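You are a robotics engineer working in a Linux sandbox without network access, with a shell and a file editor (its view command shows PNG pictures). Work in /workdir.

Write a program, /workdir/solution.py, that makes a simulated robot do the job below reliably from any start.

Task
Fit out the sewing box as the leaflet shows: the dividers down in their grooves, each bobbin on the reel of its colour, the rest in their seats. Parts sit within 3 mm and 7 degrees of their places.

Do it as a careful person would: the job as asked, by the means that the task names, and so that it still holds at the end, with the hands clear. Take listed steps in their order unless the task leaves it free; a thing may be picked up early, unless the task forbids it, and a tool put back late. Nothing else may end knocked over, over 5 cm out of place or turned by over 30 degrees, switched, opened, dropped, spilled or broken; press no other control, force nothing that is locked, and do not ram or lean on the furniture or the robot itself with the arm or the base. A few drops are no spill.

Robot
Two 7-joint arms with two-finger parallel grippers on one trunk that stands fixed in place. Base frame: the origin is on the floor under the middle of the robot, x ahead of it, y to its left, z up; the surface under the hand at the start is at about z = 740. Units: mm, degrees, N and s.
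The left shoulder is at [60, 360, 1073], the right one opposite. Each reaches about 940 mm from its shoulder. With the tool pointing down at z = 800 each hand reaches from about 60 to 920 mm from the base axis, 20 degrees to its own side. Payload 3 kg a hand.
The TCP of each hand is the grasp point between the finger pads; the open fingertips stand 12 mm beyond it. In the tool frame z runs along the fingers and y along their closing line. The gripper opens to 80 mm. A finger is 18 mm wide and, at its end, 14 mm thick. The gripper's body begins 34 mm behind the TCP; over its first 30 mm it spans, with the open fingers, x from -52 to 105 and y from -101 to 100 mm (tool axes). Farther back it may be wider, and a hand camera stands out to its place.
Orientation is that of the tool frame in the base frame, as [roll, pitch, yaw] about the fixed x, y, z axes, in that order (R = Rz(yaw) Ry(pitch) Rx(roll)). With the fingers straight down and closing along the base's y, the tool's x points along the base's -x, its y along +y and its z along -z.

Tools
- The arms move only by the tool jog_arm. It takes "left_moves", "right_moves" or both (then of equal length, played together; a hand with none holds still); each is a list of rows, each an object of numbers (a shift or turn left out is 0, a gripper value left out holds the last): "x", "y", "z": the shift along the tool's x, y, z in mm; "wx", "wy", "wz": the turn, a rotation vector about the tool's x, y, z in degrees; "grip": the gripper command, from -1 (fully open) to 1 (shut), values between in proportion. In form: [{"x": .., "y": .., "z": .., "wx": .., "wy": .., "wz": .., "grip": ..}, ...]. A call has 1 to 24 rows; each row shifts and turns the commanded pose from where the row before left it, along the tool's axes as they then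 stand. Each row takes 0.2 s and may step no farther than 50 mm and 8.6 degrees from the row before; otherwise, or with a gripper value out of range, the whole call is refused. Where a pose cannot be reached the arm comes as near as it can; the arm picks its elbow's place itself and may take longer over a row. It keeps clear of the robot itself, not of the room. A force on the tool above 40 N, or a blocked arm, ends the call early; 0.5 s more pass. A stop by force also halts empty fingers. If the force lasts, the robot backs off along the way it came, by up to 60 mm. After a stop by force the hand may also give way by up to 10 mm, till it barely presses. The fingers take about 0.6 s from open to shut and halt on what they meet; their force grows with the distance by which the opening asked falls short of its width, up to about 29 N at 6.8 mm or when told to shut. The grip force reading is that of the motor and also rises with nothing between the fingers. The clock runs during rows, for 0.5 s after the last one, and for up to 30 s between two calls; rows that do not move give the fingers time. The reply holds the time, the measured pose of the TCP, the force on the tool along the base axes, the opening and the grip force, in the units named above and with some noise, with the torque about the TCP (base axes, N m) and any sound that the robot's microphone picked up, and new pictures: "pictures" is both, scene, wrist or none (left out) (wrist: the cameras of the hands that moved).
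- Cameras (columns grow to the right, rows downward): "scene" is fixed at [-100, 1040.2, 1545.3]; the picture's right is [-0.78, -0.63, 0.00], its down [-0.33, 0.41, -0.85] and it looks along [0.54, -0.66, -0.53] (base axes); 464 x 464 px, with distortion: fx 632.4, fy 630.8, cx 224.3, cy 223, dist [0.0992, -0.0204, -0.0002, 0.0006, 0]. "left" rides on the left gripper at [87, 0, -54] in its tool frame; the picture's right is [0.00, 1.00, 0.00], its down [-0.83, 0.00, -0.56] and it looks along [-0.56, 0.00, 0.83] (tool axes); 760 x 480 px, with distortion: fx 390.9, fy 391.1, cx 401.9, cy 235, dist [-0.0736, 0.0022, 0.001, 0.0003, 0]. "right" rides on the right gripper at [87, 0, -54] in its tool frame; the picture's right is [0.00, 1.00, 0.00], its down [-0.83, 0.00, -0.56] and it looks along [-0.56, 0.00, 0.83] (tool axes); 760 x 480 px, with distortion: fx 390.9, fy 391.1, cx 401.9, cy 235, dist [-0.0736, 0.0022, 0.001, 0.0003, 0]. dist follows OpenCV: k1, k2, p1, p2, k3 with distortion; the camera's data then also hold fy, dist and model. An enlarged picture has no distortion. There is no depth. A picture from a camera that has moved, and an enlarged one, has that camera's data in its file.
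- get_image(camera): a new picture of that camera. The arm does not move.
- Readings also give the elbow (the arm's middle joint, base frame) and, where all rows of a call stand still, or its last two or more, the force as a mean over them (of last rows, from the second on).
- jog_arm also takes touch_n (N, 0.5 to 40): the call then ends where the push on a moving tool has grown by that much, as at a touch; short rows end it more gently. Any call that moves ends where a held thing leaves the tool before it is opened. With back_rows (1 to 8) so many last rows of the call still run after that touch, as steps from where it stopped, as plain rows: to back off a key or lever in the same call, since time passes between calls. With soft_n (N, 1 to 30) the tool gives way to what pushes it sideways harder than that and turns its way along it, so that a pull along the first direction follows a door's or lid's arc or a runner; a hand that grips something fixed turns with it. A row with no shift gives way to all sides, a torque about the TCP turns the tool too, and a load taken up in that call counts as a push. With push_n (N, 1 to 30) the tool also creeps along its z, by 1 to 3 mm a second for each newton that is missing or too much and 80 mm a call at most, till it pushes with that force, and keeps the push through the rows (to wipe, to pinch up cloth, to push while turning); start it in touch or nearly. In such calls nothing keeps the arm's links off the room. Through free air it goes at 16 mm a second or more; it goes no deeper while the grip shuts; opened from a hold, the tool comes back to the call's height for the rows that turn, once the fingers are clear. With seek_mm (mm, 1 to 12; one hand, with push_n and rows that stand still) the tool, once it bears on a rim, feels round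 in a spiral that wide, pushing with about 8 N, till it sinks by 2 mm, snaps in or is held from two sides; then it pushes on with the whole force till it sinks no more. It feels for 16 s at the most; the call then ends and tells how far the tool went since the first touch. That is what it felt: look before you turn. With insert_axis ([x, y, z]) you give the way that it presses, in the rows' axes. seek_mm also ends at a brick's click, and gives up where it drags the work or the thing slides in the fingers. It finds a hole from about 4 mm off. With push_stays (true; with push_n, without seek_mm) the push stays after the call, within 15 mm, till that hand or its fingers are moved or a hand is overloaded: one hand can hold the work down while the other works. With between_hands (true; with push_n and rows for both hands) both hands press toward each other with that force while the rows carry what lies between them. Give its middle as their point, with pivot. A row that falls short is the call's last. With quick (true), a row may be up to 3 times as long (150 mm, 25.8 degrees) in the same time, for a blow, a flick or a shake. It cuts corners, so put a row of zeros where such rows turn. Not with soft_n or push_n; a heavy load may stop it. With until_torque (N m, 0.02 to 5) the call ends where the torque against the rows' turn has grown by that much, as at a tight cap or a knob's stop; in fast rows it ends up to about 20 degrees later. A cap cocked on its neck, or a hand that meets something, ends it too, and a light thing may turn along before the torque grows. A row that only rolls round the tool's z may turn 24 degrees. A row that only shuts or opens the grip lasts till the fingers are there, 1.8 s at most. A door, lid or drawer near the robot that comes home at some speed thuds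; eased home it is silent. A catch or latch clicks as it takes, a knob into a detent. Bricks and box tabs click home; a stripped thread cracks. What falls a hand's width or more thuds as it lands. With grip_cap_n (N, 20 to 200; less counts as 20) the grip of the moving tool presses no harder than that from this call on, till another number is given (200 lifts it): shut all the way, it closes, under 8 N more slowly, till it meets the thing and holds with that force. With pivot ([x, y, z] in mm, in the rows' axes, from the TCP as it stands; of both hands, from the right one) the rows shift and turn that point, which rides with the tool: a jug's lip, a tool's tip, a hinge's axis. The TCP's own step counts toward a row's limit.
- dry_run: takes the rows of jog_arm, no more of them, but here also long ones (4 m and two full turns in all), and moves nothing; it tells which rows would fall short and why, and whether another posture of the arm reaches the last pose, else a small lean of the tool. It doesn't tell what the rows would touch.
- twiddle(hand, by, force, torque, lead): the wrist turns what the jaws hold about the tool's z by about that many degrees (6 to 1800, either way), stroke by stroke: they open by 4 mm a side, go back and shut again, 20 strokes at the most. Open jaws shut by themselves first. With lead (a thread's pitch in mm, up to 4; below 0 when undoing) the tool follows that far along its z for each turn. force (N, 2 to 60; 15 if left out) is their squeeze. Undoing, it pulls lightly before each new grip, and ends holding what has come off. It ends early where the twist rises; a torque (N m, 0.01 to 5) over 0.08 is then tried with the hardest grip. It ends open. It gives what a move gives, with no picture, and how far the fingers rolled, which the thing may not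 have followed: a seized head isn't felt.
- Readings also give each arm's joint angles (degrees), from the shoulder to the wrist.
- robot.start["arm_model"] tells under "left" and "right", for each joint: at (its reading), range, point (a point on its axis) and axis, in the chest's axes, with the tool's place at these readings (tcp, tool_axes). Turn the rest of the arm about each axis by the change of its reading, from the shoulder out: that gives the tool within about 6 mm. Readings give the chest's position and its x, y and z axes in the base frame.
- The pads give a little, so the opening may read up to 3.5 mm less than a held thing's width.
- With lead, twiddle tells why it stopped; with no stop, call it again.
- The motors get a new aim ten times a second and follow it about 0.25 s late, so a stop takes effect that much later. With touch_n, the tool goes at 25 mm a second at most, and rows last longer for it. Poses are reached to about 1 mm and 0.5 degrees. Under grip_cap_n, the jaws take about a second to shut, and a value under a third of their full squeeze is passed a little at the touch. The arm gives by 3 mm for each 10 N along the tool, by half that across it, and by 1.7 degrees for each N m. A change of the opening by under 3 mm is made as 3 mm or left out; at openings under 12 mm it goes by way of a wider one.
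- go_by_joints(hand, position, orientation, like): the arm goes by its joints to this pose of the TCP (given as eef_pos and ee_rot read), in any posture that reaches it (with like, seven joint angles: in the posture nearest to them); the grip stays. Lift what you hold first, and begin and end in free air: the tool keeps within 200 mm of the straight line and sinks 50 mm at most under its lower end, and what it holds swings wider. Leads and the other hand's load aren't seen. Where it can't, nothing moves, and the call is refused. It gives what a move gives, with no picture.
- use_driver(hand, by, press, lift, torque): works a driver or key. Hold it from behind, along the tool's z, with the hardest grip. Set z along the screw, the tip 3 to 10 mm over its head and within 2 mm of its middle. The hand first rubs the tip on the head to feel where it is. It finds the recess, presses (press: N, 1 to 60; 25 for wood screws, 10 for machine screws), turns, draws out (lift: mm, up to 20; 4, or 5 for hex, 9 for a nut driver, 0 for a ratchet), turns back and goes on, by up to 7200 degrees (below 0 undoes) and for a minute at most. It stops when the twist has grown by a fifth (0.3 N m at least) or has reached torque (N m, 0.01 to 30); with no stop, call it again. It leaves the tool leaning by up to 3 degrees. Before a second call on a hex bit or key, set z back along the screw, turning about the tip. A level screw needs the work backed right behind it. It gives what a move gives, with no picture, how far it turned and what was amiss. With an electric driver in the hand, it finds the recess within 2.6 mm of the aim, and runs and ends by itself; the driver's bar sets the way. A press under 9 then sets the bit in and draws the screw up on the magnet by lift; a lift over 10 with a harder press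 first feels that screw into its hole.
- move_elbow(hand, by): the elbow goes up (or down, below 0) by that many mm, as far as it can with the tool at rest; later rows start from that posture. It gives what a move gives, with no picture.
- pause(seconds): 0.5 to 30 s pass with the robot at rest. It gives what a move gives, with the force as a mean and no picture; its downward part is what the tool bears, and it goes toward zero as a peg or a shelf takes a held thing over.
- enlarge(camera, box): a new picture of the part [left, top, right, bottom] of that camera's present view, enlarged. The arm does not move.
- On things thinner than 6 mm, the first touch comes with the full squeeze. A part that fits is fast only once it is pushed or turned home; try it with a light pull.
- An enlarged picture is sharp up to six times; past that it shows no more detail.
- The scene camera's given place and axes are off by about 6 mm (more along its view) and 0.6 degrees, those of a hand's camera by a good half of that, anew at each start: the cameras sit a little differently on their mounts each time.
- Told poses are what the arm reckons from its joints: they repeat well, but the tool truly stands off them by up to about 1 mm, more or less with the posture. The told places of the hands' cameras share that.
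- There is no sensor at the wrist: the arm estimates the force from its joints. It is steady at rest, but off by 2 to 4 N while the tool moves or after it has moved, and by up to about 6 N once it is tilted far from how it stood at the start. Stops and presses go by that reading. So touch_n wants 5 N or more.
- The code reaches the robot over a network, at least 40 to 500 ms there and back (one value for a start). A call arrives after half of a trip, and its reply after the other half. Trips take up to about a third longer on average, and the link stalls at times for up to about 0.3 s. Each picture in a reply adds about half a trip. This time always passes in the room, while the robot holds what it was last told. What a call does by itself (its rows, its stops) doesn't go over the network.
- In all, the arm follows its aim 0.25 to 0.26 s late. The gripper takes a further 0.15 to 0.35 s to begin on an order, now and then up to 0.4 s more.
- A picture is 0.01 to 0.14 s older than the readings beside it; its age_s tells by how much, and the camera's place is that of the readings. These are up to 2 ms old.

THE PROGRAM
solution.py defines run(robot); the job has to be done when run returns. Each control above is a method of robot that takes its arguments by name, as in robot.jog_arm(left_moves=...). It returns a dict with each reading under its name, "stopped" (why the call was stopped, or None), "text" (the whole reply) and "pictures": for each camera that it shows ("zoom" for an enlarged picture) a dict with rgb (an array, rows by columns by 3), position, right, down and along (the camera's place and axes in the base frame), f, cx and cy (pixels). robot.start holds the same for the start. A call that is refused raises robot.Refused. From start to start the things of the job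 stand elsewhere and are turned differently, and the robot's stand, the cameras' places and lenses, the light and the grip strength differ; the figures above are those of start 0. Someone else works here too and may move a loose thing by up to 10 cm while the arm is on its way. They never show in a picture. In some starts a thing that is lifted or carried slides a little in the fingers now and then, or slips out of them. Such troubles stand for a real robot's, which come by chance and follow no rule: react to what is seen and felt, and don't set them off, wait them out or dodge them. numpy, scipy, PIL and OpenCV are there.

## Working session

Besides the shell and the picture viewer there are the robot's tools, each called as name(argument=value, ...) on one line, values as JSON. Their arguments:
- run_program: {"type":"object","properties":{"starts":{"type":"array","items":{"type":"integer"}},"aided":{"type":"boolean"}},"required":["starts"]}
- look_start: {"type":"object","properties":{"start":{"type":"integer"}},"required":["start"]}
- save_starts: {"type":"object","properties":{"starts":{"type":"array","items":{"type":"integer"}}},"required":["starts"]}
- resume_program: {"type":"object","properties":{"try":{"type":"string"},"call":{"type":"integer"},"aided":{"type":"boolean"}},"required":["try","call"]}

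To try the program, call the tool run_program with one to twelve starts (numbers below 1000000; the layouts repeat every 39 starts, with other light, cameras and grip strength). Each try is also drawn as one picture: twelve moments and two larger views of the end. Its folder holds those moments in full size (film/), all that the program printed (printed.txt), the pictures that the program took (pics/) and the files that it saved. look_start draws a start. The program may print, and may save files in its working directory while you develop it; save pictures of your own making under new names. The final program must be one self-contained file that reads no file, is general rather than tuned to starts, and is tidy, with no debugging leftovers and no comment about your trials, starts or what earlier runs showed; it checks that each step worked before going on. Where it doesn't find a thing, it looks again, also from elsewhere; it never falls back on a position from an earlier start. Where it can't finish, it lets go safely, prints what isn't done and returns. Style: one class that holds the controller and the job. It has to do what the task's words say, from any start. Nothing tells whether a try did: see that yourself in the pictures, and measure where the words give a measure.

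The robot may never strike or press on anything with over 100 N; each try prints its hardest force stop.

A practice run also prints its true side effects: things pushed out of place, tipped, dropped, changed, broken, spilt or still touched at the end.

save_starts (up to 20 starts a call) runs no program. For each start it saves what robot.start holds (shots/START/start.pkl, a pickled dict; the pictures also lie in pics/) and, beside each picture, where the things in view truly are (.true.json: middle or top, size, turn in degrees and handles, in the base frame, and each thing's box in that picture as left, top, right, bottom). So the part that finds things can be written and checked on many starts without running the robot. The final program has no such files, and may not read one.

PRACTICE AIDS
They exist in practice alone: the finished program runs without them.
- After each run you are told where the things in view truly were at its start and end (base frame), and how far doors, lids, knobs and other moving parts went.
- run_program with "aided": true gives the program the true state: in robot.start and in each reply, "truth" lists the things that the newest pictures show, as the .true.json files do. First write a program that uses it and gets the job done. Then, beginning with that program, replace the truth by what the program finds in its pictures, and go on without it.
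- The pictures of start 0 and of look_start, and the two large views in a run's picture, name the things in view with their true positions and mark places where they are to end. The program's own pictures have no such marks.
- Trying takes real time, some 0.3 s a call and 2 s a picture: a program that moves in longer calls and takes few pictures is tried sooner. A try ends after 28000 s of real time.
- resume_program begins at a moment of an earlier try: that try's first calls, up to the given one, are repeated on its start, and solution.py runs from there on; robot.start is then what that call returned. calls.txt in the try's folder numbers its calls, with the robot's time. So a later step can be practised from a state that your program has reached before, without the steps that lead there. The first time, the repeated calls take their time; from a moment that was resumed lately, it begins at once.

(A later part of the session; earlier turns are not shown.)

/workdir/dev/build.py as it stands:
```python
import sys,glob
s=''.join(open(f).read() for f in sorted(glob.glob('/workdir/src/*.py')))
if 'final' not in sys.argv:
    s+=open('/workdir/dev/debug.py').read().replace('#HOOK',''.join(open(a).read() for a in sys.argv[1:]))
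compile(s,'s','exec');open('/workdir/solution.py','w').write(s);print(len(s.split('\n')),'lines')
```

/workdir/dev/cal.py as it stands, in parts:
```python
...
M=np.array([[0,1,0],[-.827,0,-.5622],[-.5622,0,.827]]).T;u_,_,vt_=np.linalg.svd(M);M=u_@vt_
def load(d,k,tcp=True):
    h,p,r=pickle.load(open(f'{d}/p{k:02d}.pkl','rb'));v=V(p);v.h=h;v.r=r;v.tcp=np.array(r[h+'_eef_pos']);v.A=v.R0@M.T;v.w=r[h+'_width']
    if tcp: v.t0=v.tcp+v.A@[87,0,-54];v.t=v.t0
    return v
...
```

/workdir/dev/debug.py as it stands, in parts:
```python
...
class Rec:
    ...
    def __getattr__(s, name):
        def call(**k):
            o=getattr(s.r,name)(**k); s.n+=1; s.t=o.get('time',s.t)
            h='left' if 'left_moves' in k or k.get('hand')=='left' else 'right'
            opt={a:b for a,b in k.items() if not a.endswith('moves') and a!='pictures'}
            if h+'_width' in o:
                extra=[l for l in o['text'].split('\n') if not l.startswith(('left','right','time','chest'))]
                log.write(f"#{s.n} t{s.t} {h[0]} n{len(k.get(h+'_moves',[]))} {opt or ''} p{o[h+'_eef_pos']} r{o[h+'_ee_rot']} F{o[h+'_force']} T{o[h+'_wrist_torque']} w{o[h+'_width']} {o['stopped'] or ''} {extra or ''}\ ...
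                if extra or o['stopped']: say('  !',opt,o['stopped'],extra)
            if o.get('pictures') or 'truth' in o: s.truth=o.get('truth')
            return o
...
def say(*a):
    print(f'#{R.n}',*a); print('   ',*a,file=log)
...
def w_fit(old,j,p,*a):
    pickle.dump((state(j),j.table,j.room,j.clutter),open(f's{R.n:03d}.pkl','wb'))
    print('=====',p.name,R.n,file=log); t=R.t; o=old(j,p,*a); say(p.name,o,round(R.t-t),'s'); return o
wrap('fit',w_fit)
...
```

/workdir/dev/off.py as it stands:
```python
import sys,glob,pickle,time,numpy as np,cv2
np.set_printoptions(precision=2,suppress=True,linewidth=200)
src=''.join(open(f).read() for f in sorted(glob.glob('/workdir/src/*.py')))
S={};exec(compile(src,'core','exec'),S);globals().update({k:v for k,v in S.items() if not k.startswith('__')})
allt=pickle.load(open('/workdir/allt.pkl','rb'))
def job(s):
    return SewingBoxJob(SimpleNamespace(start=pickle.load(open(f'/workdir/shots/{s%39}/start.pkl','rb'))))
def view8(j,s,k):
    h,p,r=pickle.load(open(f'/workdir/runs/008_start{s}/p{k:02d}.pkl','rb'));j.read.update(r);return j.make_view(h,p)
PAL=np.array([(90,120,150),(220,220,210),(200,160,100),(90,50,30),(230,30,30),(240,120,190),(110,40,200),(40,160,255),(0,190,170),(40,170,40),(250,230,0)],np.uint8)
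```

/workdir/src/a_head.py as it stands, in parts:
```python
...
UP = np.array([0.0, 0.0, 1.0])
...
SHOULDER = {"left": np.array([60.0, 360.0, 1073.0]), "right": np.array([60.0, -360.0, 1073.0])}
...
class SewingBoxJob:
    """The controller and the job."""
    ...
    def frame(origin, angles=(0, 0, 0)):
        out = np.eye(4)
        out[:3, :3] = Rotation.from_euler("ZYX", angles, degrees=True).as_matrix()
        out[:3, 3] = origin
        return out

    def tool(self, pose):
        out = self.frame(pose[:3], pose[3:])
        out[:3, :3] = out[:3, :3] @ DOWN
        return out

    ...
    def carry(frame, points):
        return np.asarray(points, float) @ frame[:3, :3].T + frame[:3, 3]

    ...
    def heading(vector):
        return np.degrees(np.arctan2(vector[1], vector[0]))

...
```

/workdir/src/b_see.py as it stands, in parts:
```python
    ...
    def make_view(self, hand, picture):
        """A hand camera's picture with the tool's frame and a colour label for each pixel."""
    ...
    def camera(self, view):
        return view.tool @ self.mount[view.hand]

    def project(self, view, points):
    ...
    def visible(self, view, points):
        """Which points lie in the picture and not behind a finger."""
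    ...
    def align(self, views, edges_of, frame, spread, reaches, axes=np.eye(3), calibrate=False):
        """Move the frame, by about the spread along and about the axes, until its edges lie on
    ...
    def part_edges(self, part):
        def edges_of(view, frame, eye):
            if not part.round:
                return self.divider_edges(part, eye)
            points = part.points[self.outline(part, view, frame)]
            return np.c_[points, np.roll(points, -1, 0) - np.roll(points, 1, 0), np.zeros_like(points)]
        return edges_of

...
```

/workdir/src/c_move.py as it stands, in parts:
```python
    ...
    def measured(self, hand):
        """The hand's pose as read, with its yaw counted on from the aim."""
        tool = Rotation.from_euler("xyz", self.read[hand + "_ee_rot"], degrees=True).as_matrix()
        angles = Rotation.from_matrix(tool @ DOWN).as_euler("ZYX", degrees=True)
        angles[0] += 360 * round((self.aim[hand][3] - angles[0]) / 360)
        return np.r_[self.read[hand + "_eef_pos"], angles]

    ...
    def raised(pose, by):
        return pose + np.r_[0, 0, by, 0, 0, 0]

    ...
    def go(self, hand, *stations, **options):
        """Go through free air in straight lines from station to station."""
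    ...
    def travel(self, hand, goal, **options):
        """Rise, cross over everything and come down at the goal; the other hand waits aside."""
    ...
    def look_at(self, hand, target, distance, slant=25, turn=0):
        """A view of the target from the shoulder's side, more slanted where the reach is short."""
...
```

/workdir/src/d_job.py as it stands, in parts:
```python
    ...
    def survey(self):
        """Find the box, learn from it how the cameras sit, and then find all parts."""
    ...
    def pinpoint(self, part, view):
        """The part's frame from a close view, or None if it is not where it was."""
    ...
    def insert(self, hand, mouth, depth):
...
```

View /workdir/pics/a.png

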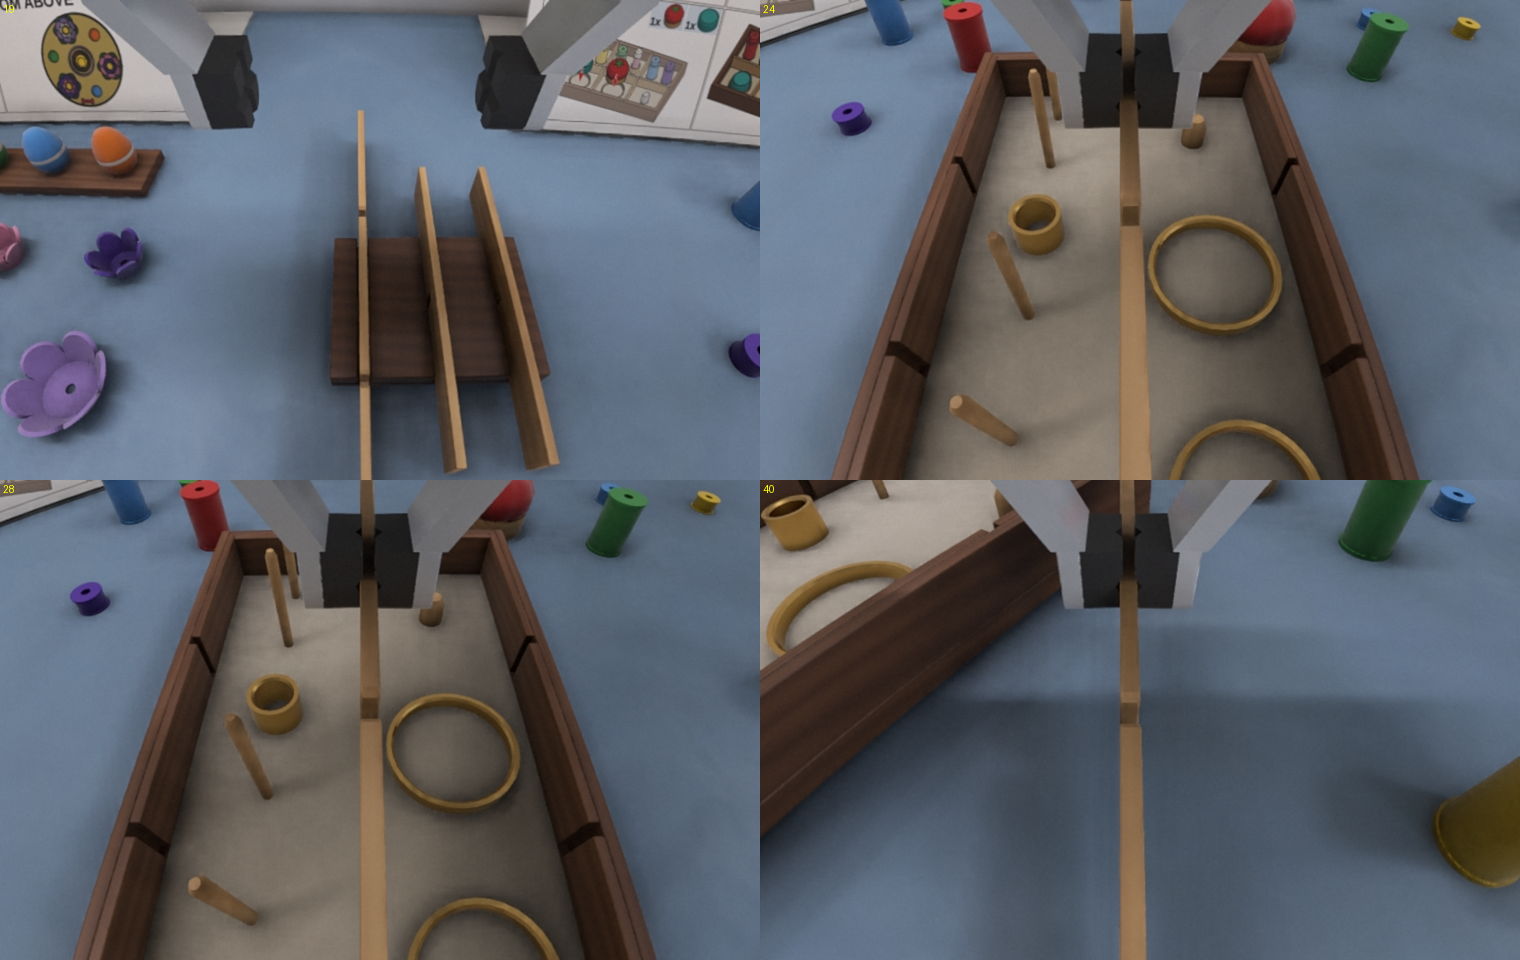

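```bash
cd /workdir && cat >> dev/off.py <<'E'
from PIL import Image, ImageDraw
def loadv(run,k,j=None):
    h,p,r,st=pickle.load(open(f'/workdir/runs/{run}/v{k:03d}.pkl','rb'));p['rgb']=cv2.imdecode(p['rgb'],1)
    if j is None:
        j=job(0)
        for a in('aim','mount','told_mount','table_colour','box'): setattr(j,a,st[a])
        for q in j.parts: q.frame,q.done=st['parts'][q.name]
        j.P={q.name:q for q in j.parts}
        if st['held']: j.held=SimpleNamespace(part=j.P[st['held'][0]],grasp=st['held'][1])
        ss=sorted(glob.glob(f'/workdir/runs/{run}/s*.pkl'))
        ss=[s for s in ss if 'solution' not in s]
        if ss: _,j.table,j.room,j.clutter=pickle.load(open(ss[0],'rb'))
    j.read.update(r);v=j.make_view(h,p);v.rgb=p['rgb'];return j,v
def over(j,v,pts,size=500,centre=None,half=None,extra=()):
    """crop round the points, with them drawn"""
    u=j.project(v,pts)[j.visible(v,pts)]
    c=(u.min(0)+u.max(0))/2 if centre is None else np.array(centre,float);half=half or (u.max(0)-u.min(0)).max()/2+15
    k=size/2/half;A=np.array([[-k,0,size/2+k*c[0]],[0,-k,size/2+k*c[1]]]);im=cv2.warpAffine(v.rgb,A,(size,size),flags=cv2.INTER_CUBIC)
    for P,col in((pts,(255,255,0)),*extra):
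        for q in j.project(v,P)[j.visible(v,P)]@A[:,:2].T+A[:,2]: cv2.circle(im,(int(q[0]*16),int(q[1]*16)),20,col,-1,cv2.LINE_AA,4)
    return im
def sheet(ims,cols):
    ims=list(ims)+[ims[0]*0]*(-len(ims)%cols)
    Image.fromarray(np.vstack([np.hstack(ims[i:i+cols]) for i in range(0,len(ims),cols)])).save('/workdir/pics/a.png')
def epts(j,p,v,f): return j.carry(f,j.part_edges(p)(v,f,j.carry(np.linalg.inv(f),j.camera(v)[:3,3]))[:,:3])
def dif(a,b,ax=np.eye(3)): return np.r_[ax.T@(b-a)[:3,3],ax.T@Rotation.from_matrix(b[:3,:3]@a[:3,:3].T).as_rotvec(degrees=True)]
E
cat > dev/t4.py <<'E'
import sys;sys.path.insert(0,'/workdir/dev')
from off import *
j,v=loadv('009_start0',19);p=j.parts[0];f=j.pinpoint(p,v);print(f)
o=[over(j,v,epts(j,p,v,f),500,j.project(v,j.carry(f,(x,0,26))),25) for x in(134,44,-44)]
for k in(5,4,3):
    j,v=loadv('009_start0',k,j)
    for x in(134,-134):
        if j.visible(v,j.carry(f,(x,0,26))): o.append(over(j,v,epts(j,p,v,f),500,j.project(v,j.carry(f,(x,0,16))),30))
j,v=loadv('009_start0',24);g=v.tool@j.held.grasp;print(j.held.grasp)
o.append(over(j,v,np.vstack([epts(j,p,v,g),j.carry(g,[(x,0,26) for x in(-40,-42,-44,-46,-48)])]),500,j.project(v,j.carry(g,(-44,0,26))),50))
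sheet(o,4)
E
python3 dev/t4.py
```

```text
[[  1.    -0.06   0.   689.85]
 [  0.06   1.     0.   483.06]
 [  0.     0.     1.   746.  ]
 [  0.     0.     0.     1.  ]]
[[-1.    0.    0.    0.01]
 [ 0.    1.    0.    0.  ]
 [-0.    0.   -1.   27.5 ]
 [ 0.    0.    0.    1.  ]]
```

View /workdir/pics/a.png

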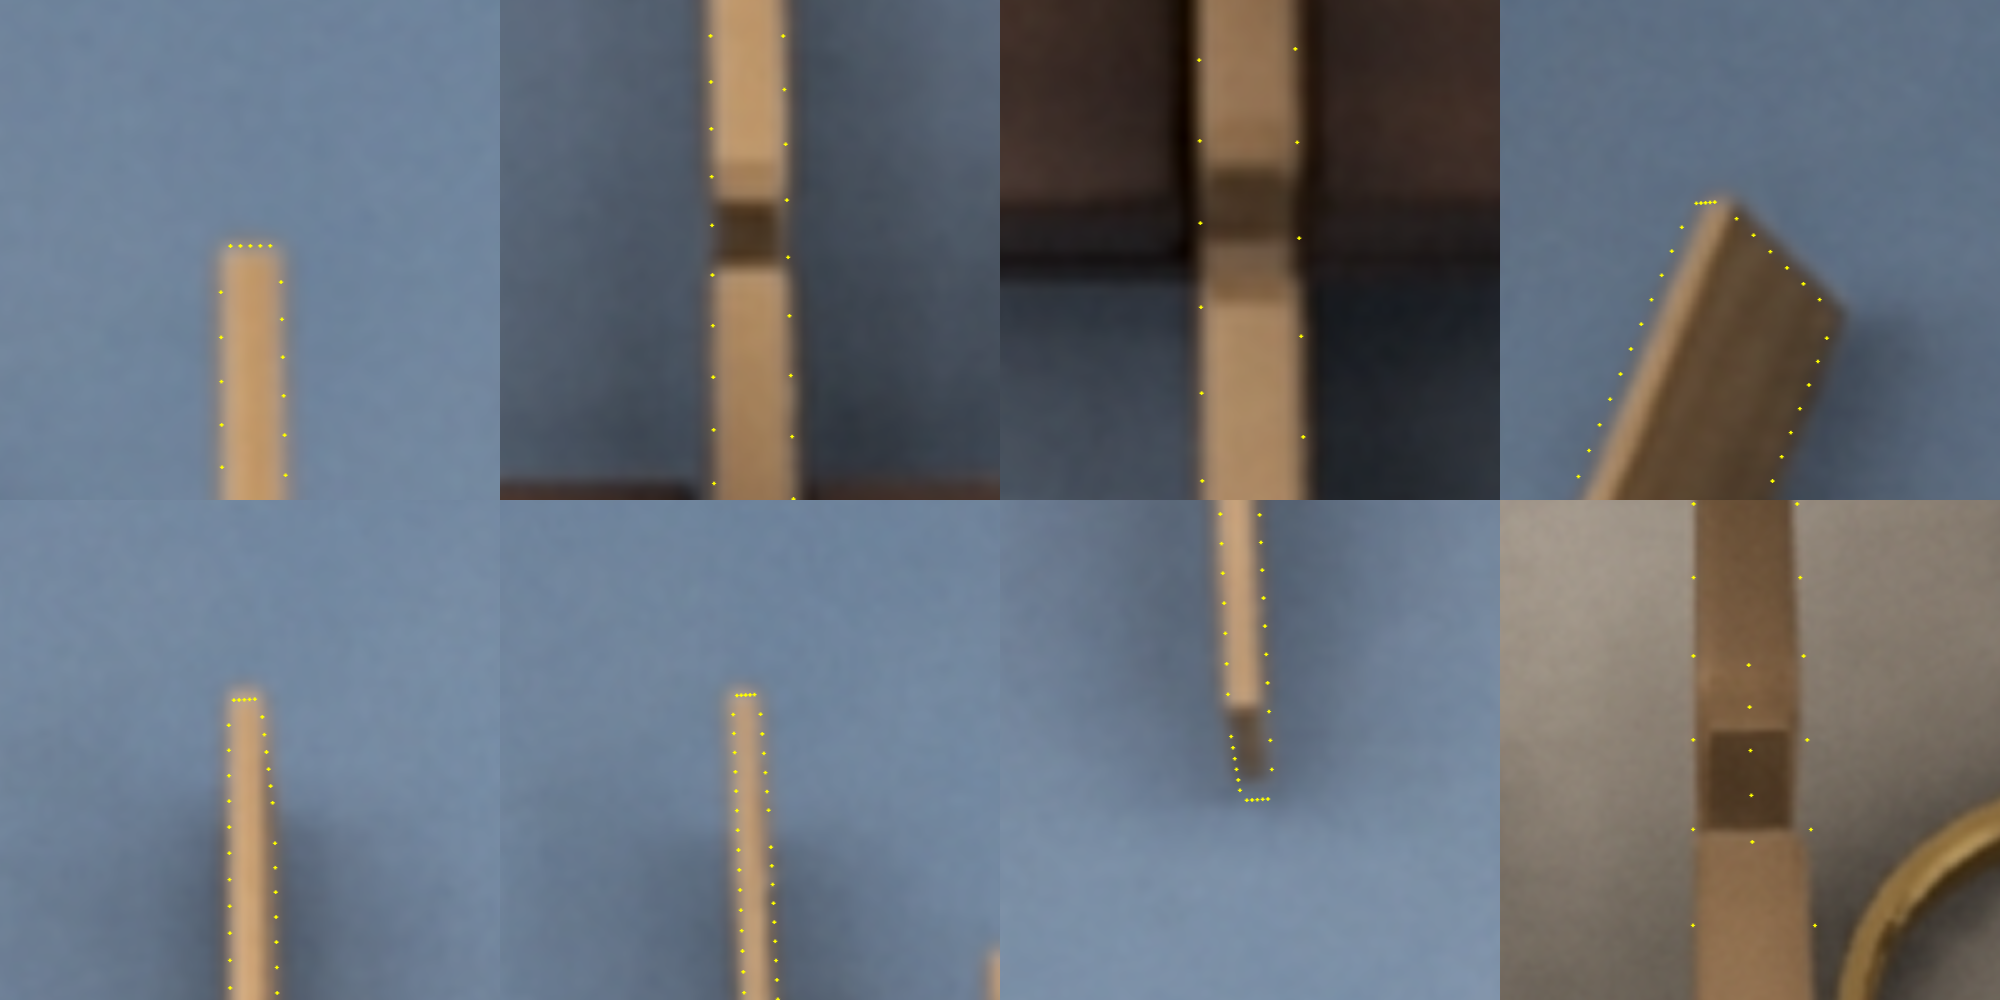

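```bash
cd /workdir && cat > /tmp/h.py <<'E'
def job_run(j):
    j.survey()
    for p in j.parts[:2]:
        f=p.frame
        for x,turn in ((p.length/2-10,-75),(p.length/2-10,75),(-p.length/2+10,-90),(-p.length/2+10,90),(44 if p.length>200 else 0,-90),(44 if p.length>200 else 0,90)):
            j.look_at('left',j.carry(f,(x,0,20)),190,45,turn-j.heading(j.carry(f,(x,0,20))-SHOULDER['left'])); say('shot',p.name,x,turn)
SewingBoxJob.run=job_run
E
python3 dev/build.py /tmp/h.py
```

```text
1026 lines
```

run_program(starts=[0], aided=true)

```text
start 0: the program ran to its end; ended at 150 s after 39 calls; force stops 0; side effects: none; picture: runs/010_start0/film.png
truly, at the start (base frame, mm): sewing box middle [471.0, 194.0, 774.0], turned -35.0 degrees; long divider middle [693.0, 483.0, 759.0], turned 4.0 degrees; short divider middle [695.0, 447.0, 759.0], turned 4.0 degrees; short divider middle [698.0, 411.0, 759.0], turned 4.0 degrees; red cotton reel middle [693.0, 174.0, 760.0], turned -11.0 degrees; red bobbin middle [832.0, -180.0, 746.0], turned 47.0 degrees; yellow cotton reel middle [364.0, -42.0, 760.0], turned 55.0 degrees; yellow bobbin middle [504.0, -216.0, 746.0], turned -144.0 degrees; green cotton reel middle [516.0, -66.0, 760.0], turned -149.0 degrees; green bobbin middle [788.0, 157.0, 746.0], turned -129.0 degrees; blue cotton reel middle [777.0, 215.0, 760.0], turned -106.0 degrees; blue bobbin middle [560.0, -138.0, 746.0], turned -90.0 degrees; purple cotton reel middle [678.0, -245.0, 760.0], turned -7.0 degrees; purple bobbin middle [673.0, 272.0, 746.0], turned 84.0 degrees; needle tube middle [742.0, 38.0, 772.0], turned 68.0 degrees; round tape measure middle [640.0, -155.0, 750.0], turned -127.0 degrees
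truly, at the end (base frame, mm): sewing box middle [471.0, 194.0, 774.0], turned -35.0 degrees; long divider middle [693.0, 483.0, 759.0], turned 4.0 degrees; short divider middle [695.0, 447.0, 759.0], turned 4.0 degrees; short divider middle [698.0, 411.0, 759.0], turned 4.0 degrees; red cotton reel middle [693.0, 174.0, 760.0], turned -11.0 degrees; red bobbin middle [832.0, -180.0, 746.0], turned 47.0 degrees; yellow cotton reel middle [364.0, -42.0, 760.0], turned 55.0 degrees; yellow bobbin middle [504.0, -216.0, 746.0], turned -144.0 degrees; green cotton reel middle [516.0, -66.0, 760.0], turned -149.0 degrees; green bobbin middle [788.0, 157.0, 746.0], turned -129.0 degrees; blue cotton reel middle [777.0, 215.0, 760.0], turned -106.0 degrees; blue bobbin middle [560.0, -138.0, 746.0], turned -90.0 degrees; purple cotton reel middle [678.0, -245.0, 760.0], turned -7.0 degrees; purple bobbin middle [673.0, 272.0, 746.0], turned 84.0 degrees; needle tube middle [742.0, 38.0, 772.0], turned 68.0 degrees; round tape measure middle [640.0, -155.0, 750.0], turned -127.0 degrees
#18 survey [470.61 194.24 740.12   0.     0.   -35.21] []
#19 shot long divider 124.5 -75
#20 shot long divider 124.5 75
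#22 shot long divider -124.5 -90
#24 shot long divider -124.5 90
#26 shot long divider 44 -90
#28 shot long divider 44 90
#30 shot first short divider 69.5 -75
#31 shot first short divider 69.5 75
#33 shot first short divider -69.5 -90
#35 shot first short divider -69.5 90
#37 shot first short divider 0 -90
#39 shot first short divider 0 90
#39 end 149.4 cpu 18
```

```bash
cd /workdir && cat > dev/t5.py <<'E'
import sys;sys.path.insert(0,'/workdir/dev')
from off import *
o=[]
for pi,c,ks in((0,(692.8,483.2),((19,134.5),(20,134.5),(22,-134.5),(24,-134.5),(26,44),(28,44))),(1,(695.1,447.3),((30,79.5),(31,79.5),(33,-79.5),(35,-79.5),(37,0),(39,0)))):
  for k,x in ks:
    j,v=loadv('010_start0',k);f=j.frame((*c,746),(3.62,0,0));eye=j.carry(np.linalg.inv(f),j.camera(v)[:3,3]);y=2*np.sign(eye[1])
    X,Z=np.meshgrid(x+np.arange(-240,240)/12,np.arange(33*12,-7*12,-1)/12)
    u=j.project(v,j.carry(f,np.stack([X,X*0+y,Z],-1))).astype(np.float32);im=cv2.remap(v.rgb,u,None,cv2.INTER_CUBIC)
    im=(255*(im/255)**.7).astype(np.uint8)
    for z in(0,13,26): im[(33-z)*12,::6]=(255,255,0)
    im[::6,240]=(255,255,0)
    for d in(-5,5): im[::12,240+12*d]=(255,0,0)
    o.append(im)
sheet(o,4)
E
python3 dev/t5.py
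```

```text
(no output)
```

View /workdir/pics/a.png

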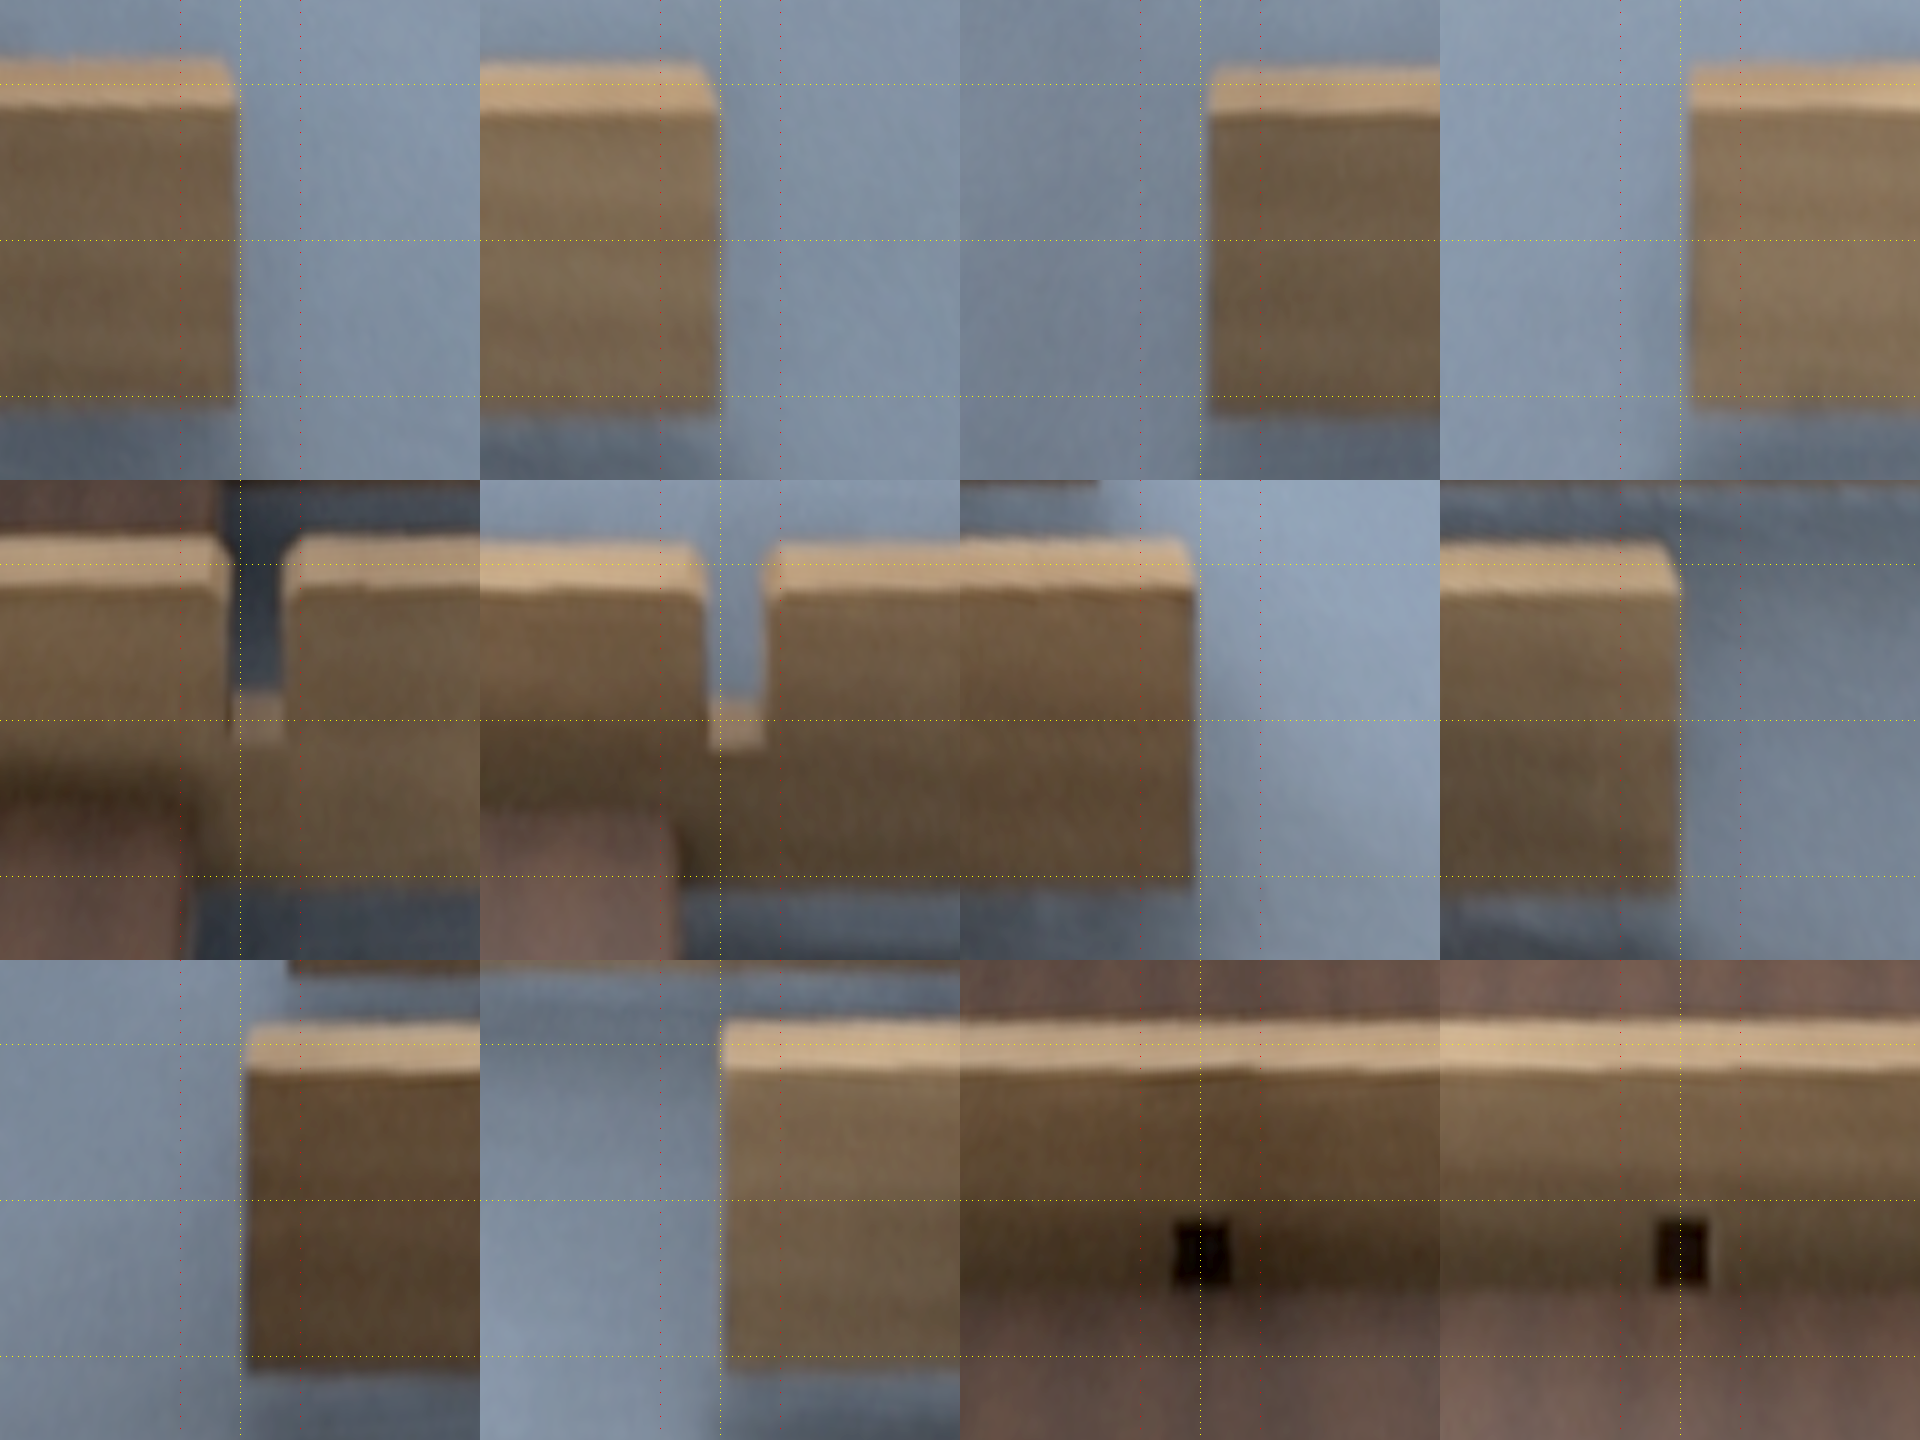

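```bash
cd /workdir && ls runs/010_start0/v* | tr '\n' ' ' | sed 's/runs.010_start0.//g'; cat > dev/t6.py <<'E'
import sys;sys.path.insert(0,'/workdir/dev')
from off import *
j,v=loadv('010_start0',19)
ks=[int(f[-7:-4]) for f in sorted(glob.glob('/workdir/runs/010_start0/v*.pkl'))]
V=[loadv('010_start0',k,j)[1] for k in ks];L=[v for v in V if v.hand=='left']
for p in j.parts:
    f,m=j.align(L,j.part_edges(p),p.frame,(3,3,3,0,0,0 if p.round else 2),(6,4,2,2));print(p.name,f[:3,3],round(m,2))
print(j.mount['left'],j.told_mount['left'])
o=[]
for k in (15,16,18):
  v=V[ks.index(k)]
  for c in((44,80),(-44,80),(44,-80),(-44,-80),(135,0),(-135,0)):
    X,Y=np.meshgrid(c[0]+np.arange(-160,160)/12,c[1]-np.arange(-160,160)/12)
    u=j.project(v,j.carry(j.box,np.stack([X,Y,X*0+35.8],-1))).astype(np.float32);im=cv2.remap(v.rgb,u,None,cv2.INTER_CUBIC)
    im=(255*(im/255)**.6).astype(np.uint8);im[160,::6]=im[::6,160]=(255,255,0);o.append(im)
sheet(o,6)
E
python3 dev/t6.py
```

```text
v002.pkl v003.pkl v004.pkl v005.pkl v007.pkl v008.pkl v009.pkl v010.pkl v011.pkl v012.pkl v013.pkl v015.pkl v016.pkl v018.pkl v019.pkl v020.pkl v022.pkl v024.pkl v026.pkl v028.pkl v030.pkl v031.pkl v033.pkl v035.pkl v037.pkl v039.pkl long divider [692.7  483.13 744.03] 0.76
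first short divider [695.18 447.22 744.05] 0.73
second short divider [697.42 411.43 743.97] 0.68
red reel [693.24 174.37 738.21] 0.99
yellow reel [363.62 -42.3  738.36] 0.97
green reel [516.21 -66.42 737.81] 0.69
blue reel [776.86 214.32 738.15] 0.94
purple reel [ 678.15 -244.95  738.17] 1.0
red bobbin [ 832.41 -180.34  737.6 ] 1.0
yellow bobbin [ 503.04 -214.33  739.89] 0.94
green bobbin [787.94 156.74 738.12] 0.66
blue bobbin [ 560.01 -139.59  736.2 ] 0.61
purple bobbin [672.53 271.62 737.81] 0.96
thimble [702.13 -88.25 740.26] 0.96
needle tube [742.27  37.85 738.31] 0.97
pincushion [587.2  -12.26 739.09] 0.81
tape measure [ 639.73 -154.26  738.65] 0.83
[[  0.    -0.82  -0.57  87.95]
 [  1.     0.     0.     2.2 ]
 [ -0.    -0.57   0.82 -51.1 ]
 [  0.     0.     0.     1.  ]] [[ -0.    -0.83  -0.56  87.8 ]
 [  1.    -0.    -0.     0.5 ]
 [  0.    -0.56   0.83 -53.5 ]
 [  0.     0.     0.     1.  ]]
```

View /workdir/pics/a.png

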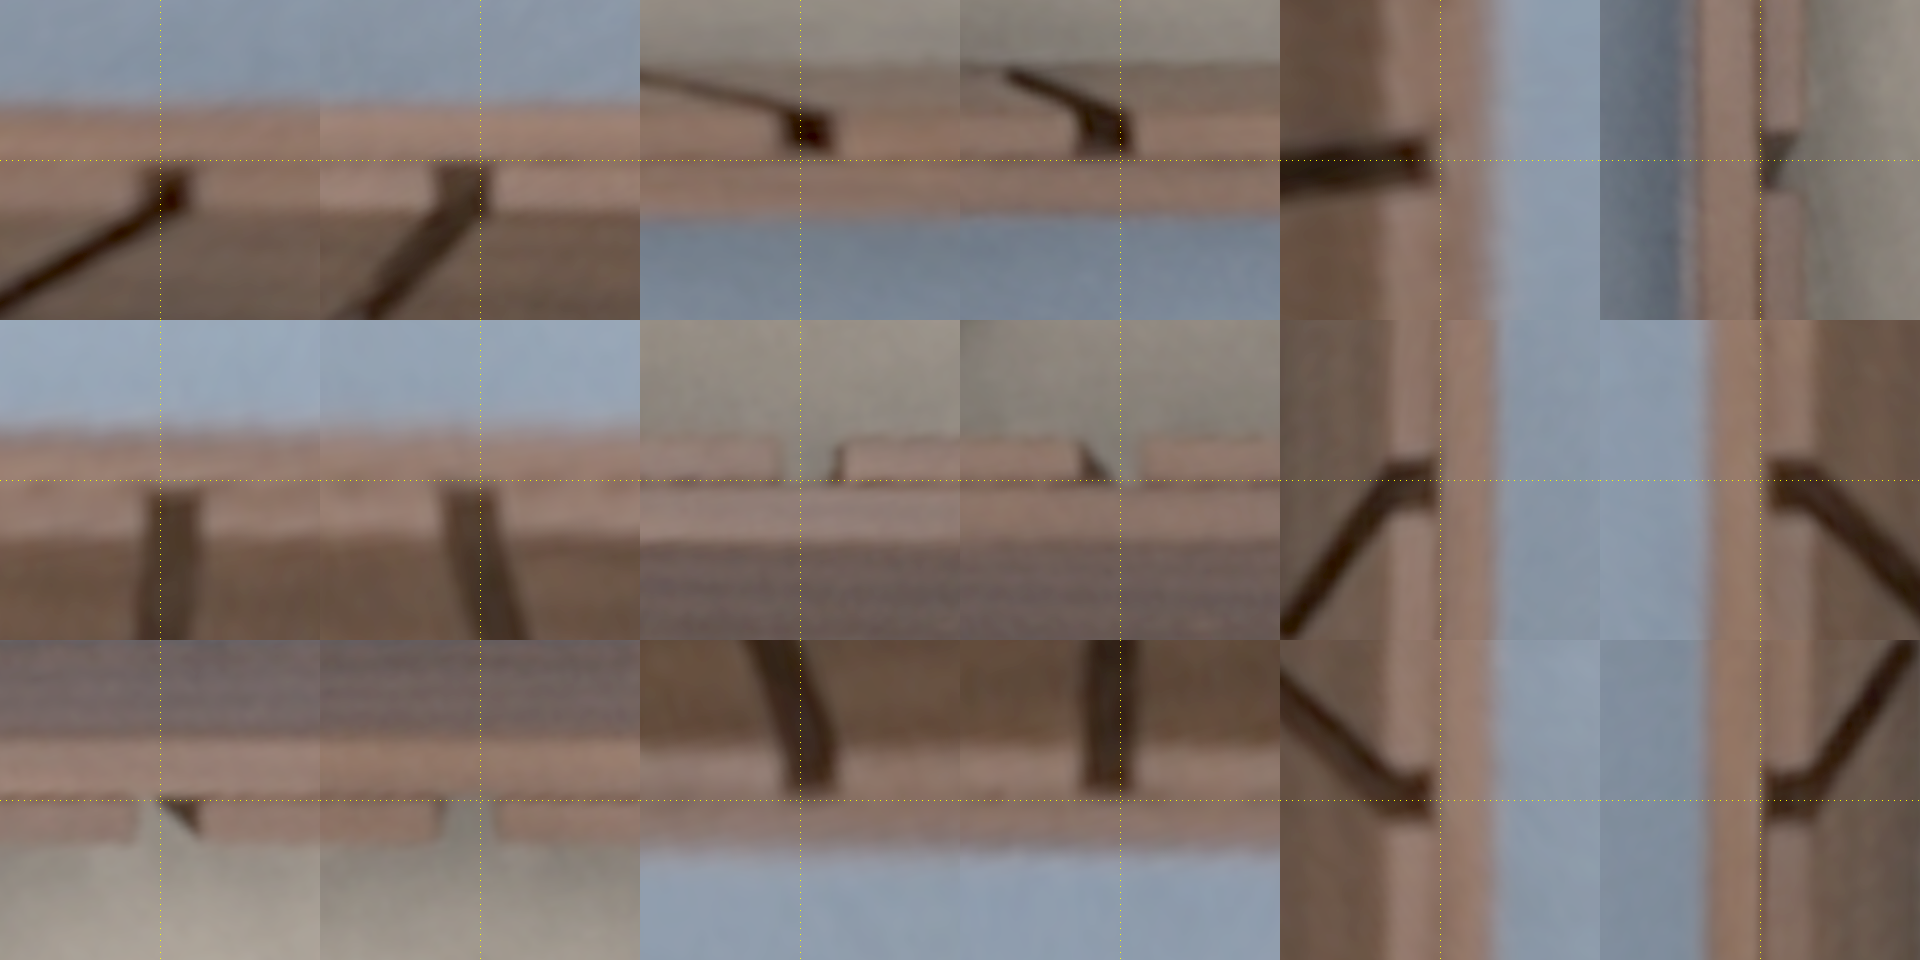

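```bash
cd /workdir && python3 -c "
import sys;sys.path.insert(0,'dev')
from cal import *
X=pickle.load(open('dev/X.pkl','rb'));a=np.array([M@x[k:k+3] for x in X.values() for k in(0,6)]);print(a.mean(0),a.std(0),[round(x[14],1) for x in X.values()])"
cat > /tmp/h.py <<'E'
def job_run(j):
    j.survey();h='left';B=j.box;yaw=j.heading(B[:,0])
    def touch(name,p,yaw,push=5):
        pose=np.r_[p+UP*17,yaw,0,0]; j.travel(h,pose,opening=0)
        o=j.robot.jog_arm(left_moves=[{'z':.8}]*16,touch_n=5);j.read.update(o);z0=o['left_eef_pos'][2]-752
        o=j.robot.jog_arm(left_moves=[{}]*6,push_n=push);j.read.update(o);j.aim[h]=j.measured(h)
        say(name,round(z0,1),round(o['left_eef_pos'][2]-752,1),o['left_force']);j.go(h,j.raised(j.aim[h],50))
    touch('table',j.carry(B,(0,130,0)),yaw)
    touch('floor',j.carry(B,(-45,-45,10)),yaw+90)
    touch('wall',j.carry(B,(0,-82,36)),yaw+90)
    touch('pin',j.carry(B,(68,44,68)),yaw)
    touch('ring',j.carry(B,(27.5,-39,16)),yaw+90)
    touch('peg',j.carry(B,(92,-39,26)),yaw+90)
    touch('divider',j.carry(j.parts[0].frame,(0,4,26)),3)
    touch('reel',j.carry(j.parts[3].frame,(0,0,40)),0)
    touch('table',np.array([600,350,740.]),0)
SewingBoxJob.run=job_run
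E
python3 dev/build.py /tmp/h.py
```

```text
[-0.689 -0.255  1.225] [2.455 2.405 2.555] [np.float64(740.6), np.float64(740.1), np.float64(740.1), np.float64(740.2), np.float64(740.2), np.float64(740.3), np.float64(740.1), np.float64(740.1), np.float64(740.5), np.float64(740.2), np.float64(740.4), np.float64(740.3)]
1036 lines
```

run_program(starts=[0], aided=true)

```text
start 0: the program ran to its end; ended at 155 s after 55 calls; force stops 0; side effects: none; picture: runs/011_start0/film.png
truly, at the start (base frame, mm): sewing box middle [471.0, 194.0, 774.0], turned -35.0 degrees; long divider middle [693.0, 483.0, 759.0], turned 4.0 degrees; short divider middle [695.0, 447.0, 759.0], turned 4.0 degrees; short divider middle [698.0, 411.0, 759.0], turned 4.0 degrees; red cotton reel middle [693.0, 174.0, 760.0], turned -11.0 degrees; red bobbin middle [832.0, -180.0, 746.0], turned 47.0 degrees; yellow cotton reel middle [364.0, -42.0, 760.0], turned 55.0 degrees; yellow bobbin middle [504.0, -216.0, 746.0], turned -144.0 degrees; green cotton reel middle [516.0, -66.0, 760.0], turned -149.0 degrees; green bobbin middle [788.0, 157.0, 746.0], turned -129.0 degrees; blue cotton reel middle [777.0, 215.0, 760.0], turned -106.0 degrees; blue bobbin middle [560.0, -138.0, 746.0], turned -90.0 degrees; purple cotton reel middle [678.0, -245.0, 760.0], turned -7.0 degrees; purple bobbin middle [673.0, 272.0, 746.0], turned 84.0 degrees; needle tube middle [742.0, 38.0, 772.0], turned 68.0 degrees; round tape measure middle [640.0, -155.0, 750.0], turned -127.0 degrees
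truly, at the end (base frame, mm): sewing box middle [470.0, 195.0, 774.0], turned -35.0 degrees; long divider middle [693.0, 483.0, 759.0], turned 3.0 degrees; short divider middle [695.0, 447.0, 759.0], turned 3.0 degrees; short divider middle [698.0, 411.0, 759.0], turned 3.0 degrees; red cotton reel middle [693.0, 175.0, 760.0], turned -11.0 degrees; red bobbin middle [832.0, -180.0, 746.0], turned 47.0 degrees; yellow cotton reel middle [364.0, -42.0, 760.0], turned 55.0 degrees; yellow bobbin middle [504.0, -216.0, 746.0], turned -144.0 degrees; green cotton reel middle [516.0, -66.0, 760.0], turned -149.0 degrees; green bobbin middle [788.0, 157.0, 746.0], turned -129.0 degrees; blue cotton reel middle [777.0, 215.0, 760.0], turned -106.0 degrees; blue bobbin middle [560.0, -138.0, 746.0], turned -90.0 degrees; purple cotton reel middle [678.0, -245.0, 760.0], turned -7.0 degrees; purple bobbin middle [673.0, 272.0, 746.0], turned 84.0 degrees; needle tube middle [742.0, 38.0, 772.0], turned 68.0 degrees; round tape measure middle [640.0, -155.0, 750.0], turned -127.0 degrees
 the force on the tool changed by as much as was asked; the commanded pose now lies on the row's line, as far along as the tool got"]
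#29 wall 38.2 38.1 [-0.2, 1.2, 6.3]
#32   ! {'touch_n': 5} stopped in row 8 (left hand): the force on the tool changed by as much as was asked; the commanded pose now lies on the row's line, as far along as the tool got ["stopped in row 8 (left hand): the force on the tool changed by as much as was asked; the commanded pose now lies on the row's line, as far along as the tool got"]
#33 pin 68.0 67.9 [-1.4, 1.9, 4.5]
#36   ! {'touch_n': 5} stopped in row 6 (left hand): the force on the tool changed by as much as was asked; the commanded pose now lies on the row's line, as far along as the tool got ["stopped in row 6 (left hand): the force on the tool changed by as much as was asked; the commanded pose now lies on the row's line, as far along as the tool got"]
#37 ring 18.1 18.0 [-0.5, 1.5, 4.9]
#40   ! {'touch_n': 5} stopped in row 5 (left hand): the force on the tool changed by as much as was asked; the commanded pose now lies on the row's line, as far along as the tool got ["stopped in row 5 (left hand): the force on the tool changed by as much as was asked; the commanded pose now lies on the row's line, as far along as the tool got"]
#41 peg 28.3 28.2 [0.7, 1.0, 6.8]
#45   ! {'touch_n': 5} stopped in row 9 (left hand): the force on the tool changed by as much as was asked; the commanded pose now lies on the row's line, as far along as the tool got ["stopped in row 9 (left hand): the force on the tool changed by as much as was asked; the commanded pose now lies on the row's line, as far along as the tool got"]
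#46 divider 32.1 32.0 [-0.1, -0.6, 5.8]
#49   ! {'touch_n': 5} stopped in row 8 (left hand): the force on the tool changed by as much as was asked; the commanded pose now lies on the row's line, as far along as the tool got ["stopped in row 8 (left hand): the force on the tool changed by as much as was asked; the commanded pose now lies on the row's line, as far along as the tool got"]
#50 reel 40.1 40.0 [0.7, 1.6, 5.2]
#53   ! {'touch_n': 5} stopped in row 8 (left hand): the force on the tool changed by as much as was asked; the commanded pose now lies on the row's line, as far along as the tool got ["stopped in row 8 (left hand): the force on the tool changed by as much as was asked; the commanded pose now lies on the row's line, as far along as the tool got"]
#54 table 0.2 0.1 [-0.2, 0.5, 6.0]
#55 end 155.4 cpu 19
```

```bash
cd /workdir && grep -v '!' runs/011_start0/printed.txt; cat >> dev/debug.py <<'E'
E
python3 - <<'E'
p='/workdir/dev/debug.py';s=open(p).read()
s=s.replace("""extra=[l for l in o['text'].split('\\n') if not l.startswith(('left','right','time','chest'))]""","""extra=[l for l in o['text'].split('\\n') if not l.startswith(('left','right','time','chest','stopped'))]
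                stop=(o['stopped'] or '').replace('the force on the tool changed by as much as was asked; the commanded pose now lies on the row\\'s line, as far along as the tool got','touch').replace('stopped in ','')""")
s=s.replace("{o['stopped'] or ''} {extra or ''}","{stop} {extra or ''}").replace("if extra or o['stopped']: say('  !',opt,o['stopped'],extra)","if extra or stop and not stop.endswith('touch'): say('  !',stop,extra)")
s=s.replace("say(p.name,o,round(R.t-t),'s')","o or say(p.name,o,round(R.t-t),'s')")
open(p,'w').write(s)
E
```

```text
#18 survey [470.75 194.32 740.14   0.     0.   -35.12] []
#21 table 0.1 0.1 [-0.1, 1.3, 3.1]
#25 floor 12.2 12.2 [-0.7, 2.5, 5.4]
#29 wall 38.2 38.1 [-0.2, 1.2, 6.3]
#33 pin 68.0 67.9 [-1.4, 1.9, 4.5]
#37 ring 18.1 18.0 [-0.5, 1.5, 4.9]
#41 peg 28.3 28.2 [0.7, 1.0, 6.8]
#46 divider 32.1 32.0 [-0.1, -0.6, 5.8]
#50 reel 40.1 40.0 [0.7, 1.6, 5.2]
#54 table 0.2 0.1 [-0.2, 0.5, 6.0]
#55 end 155.4 cpu 19
```

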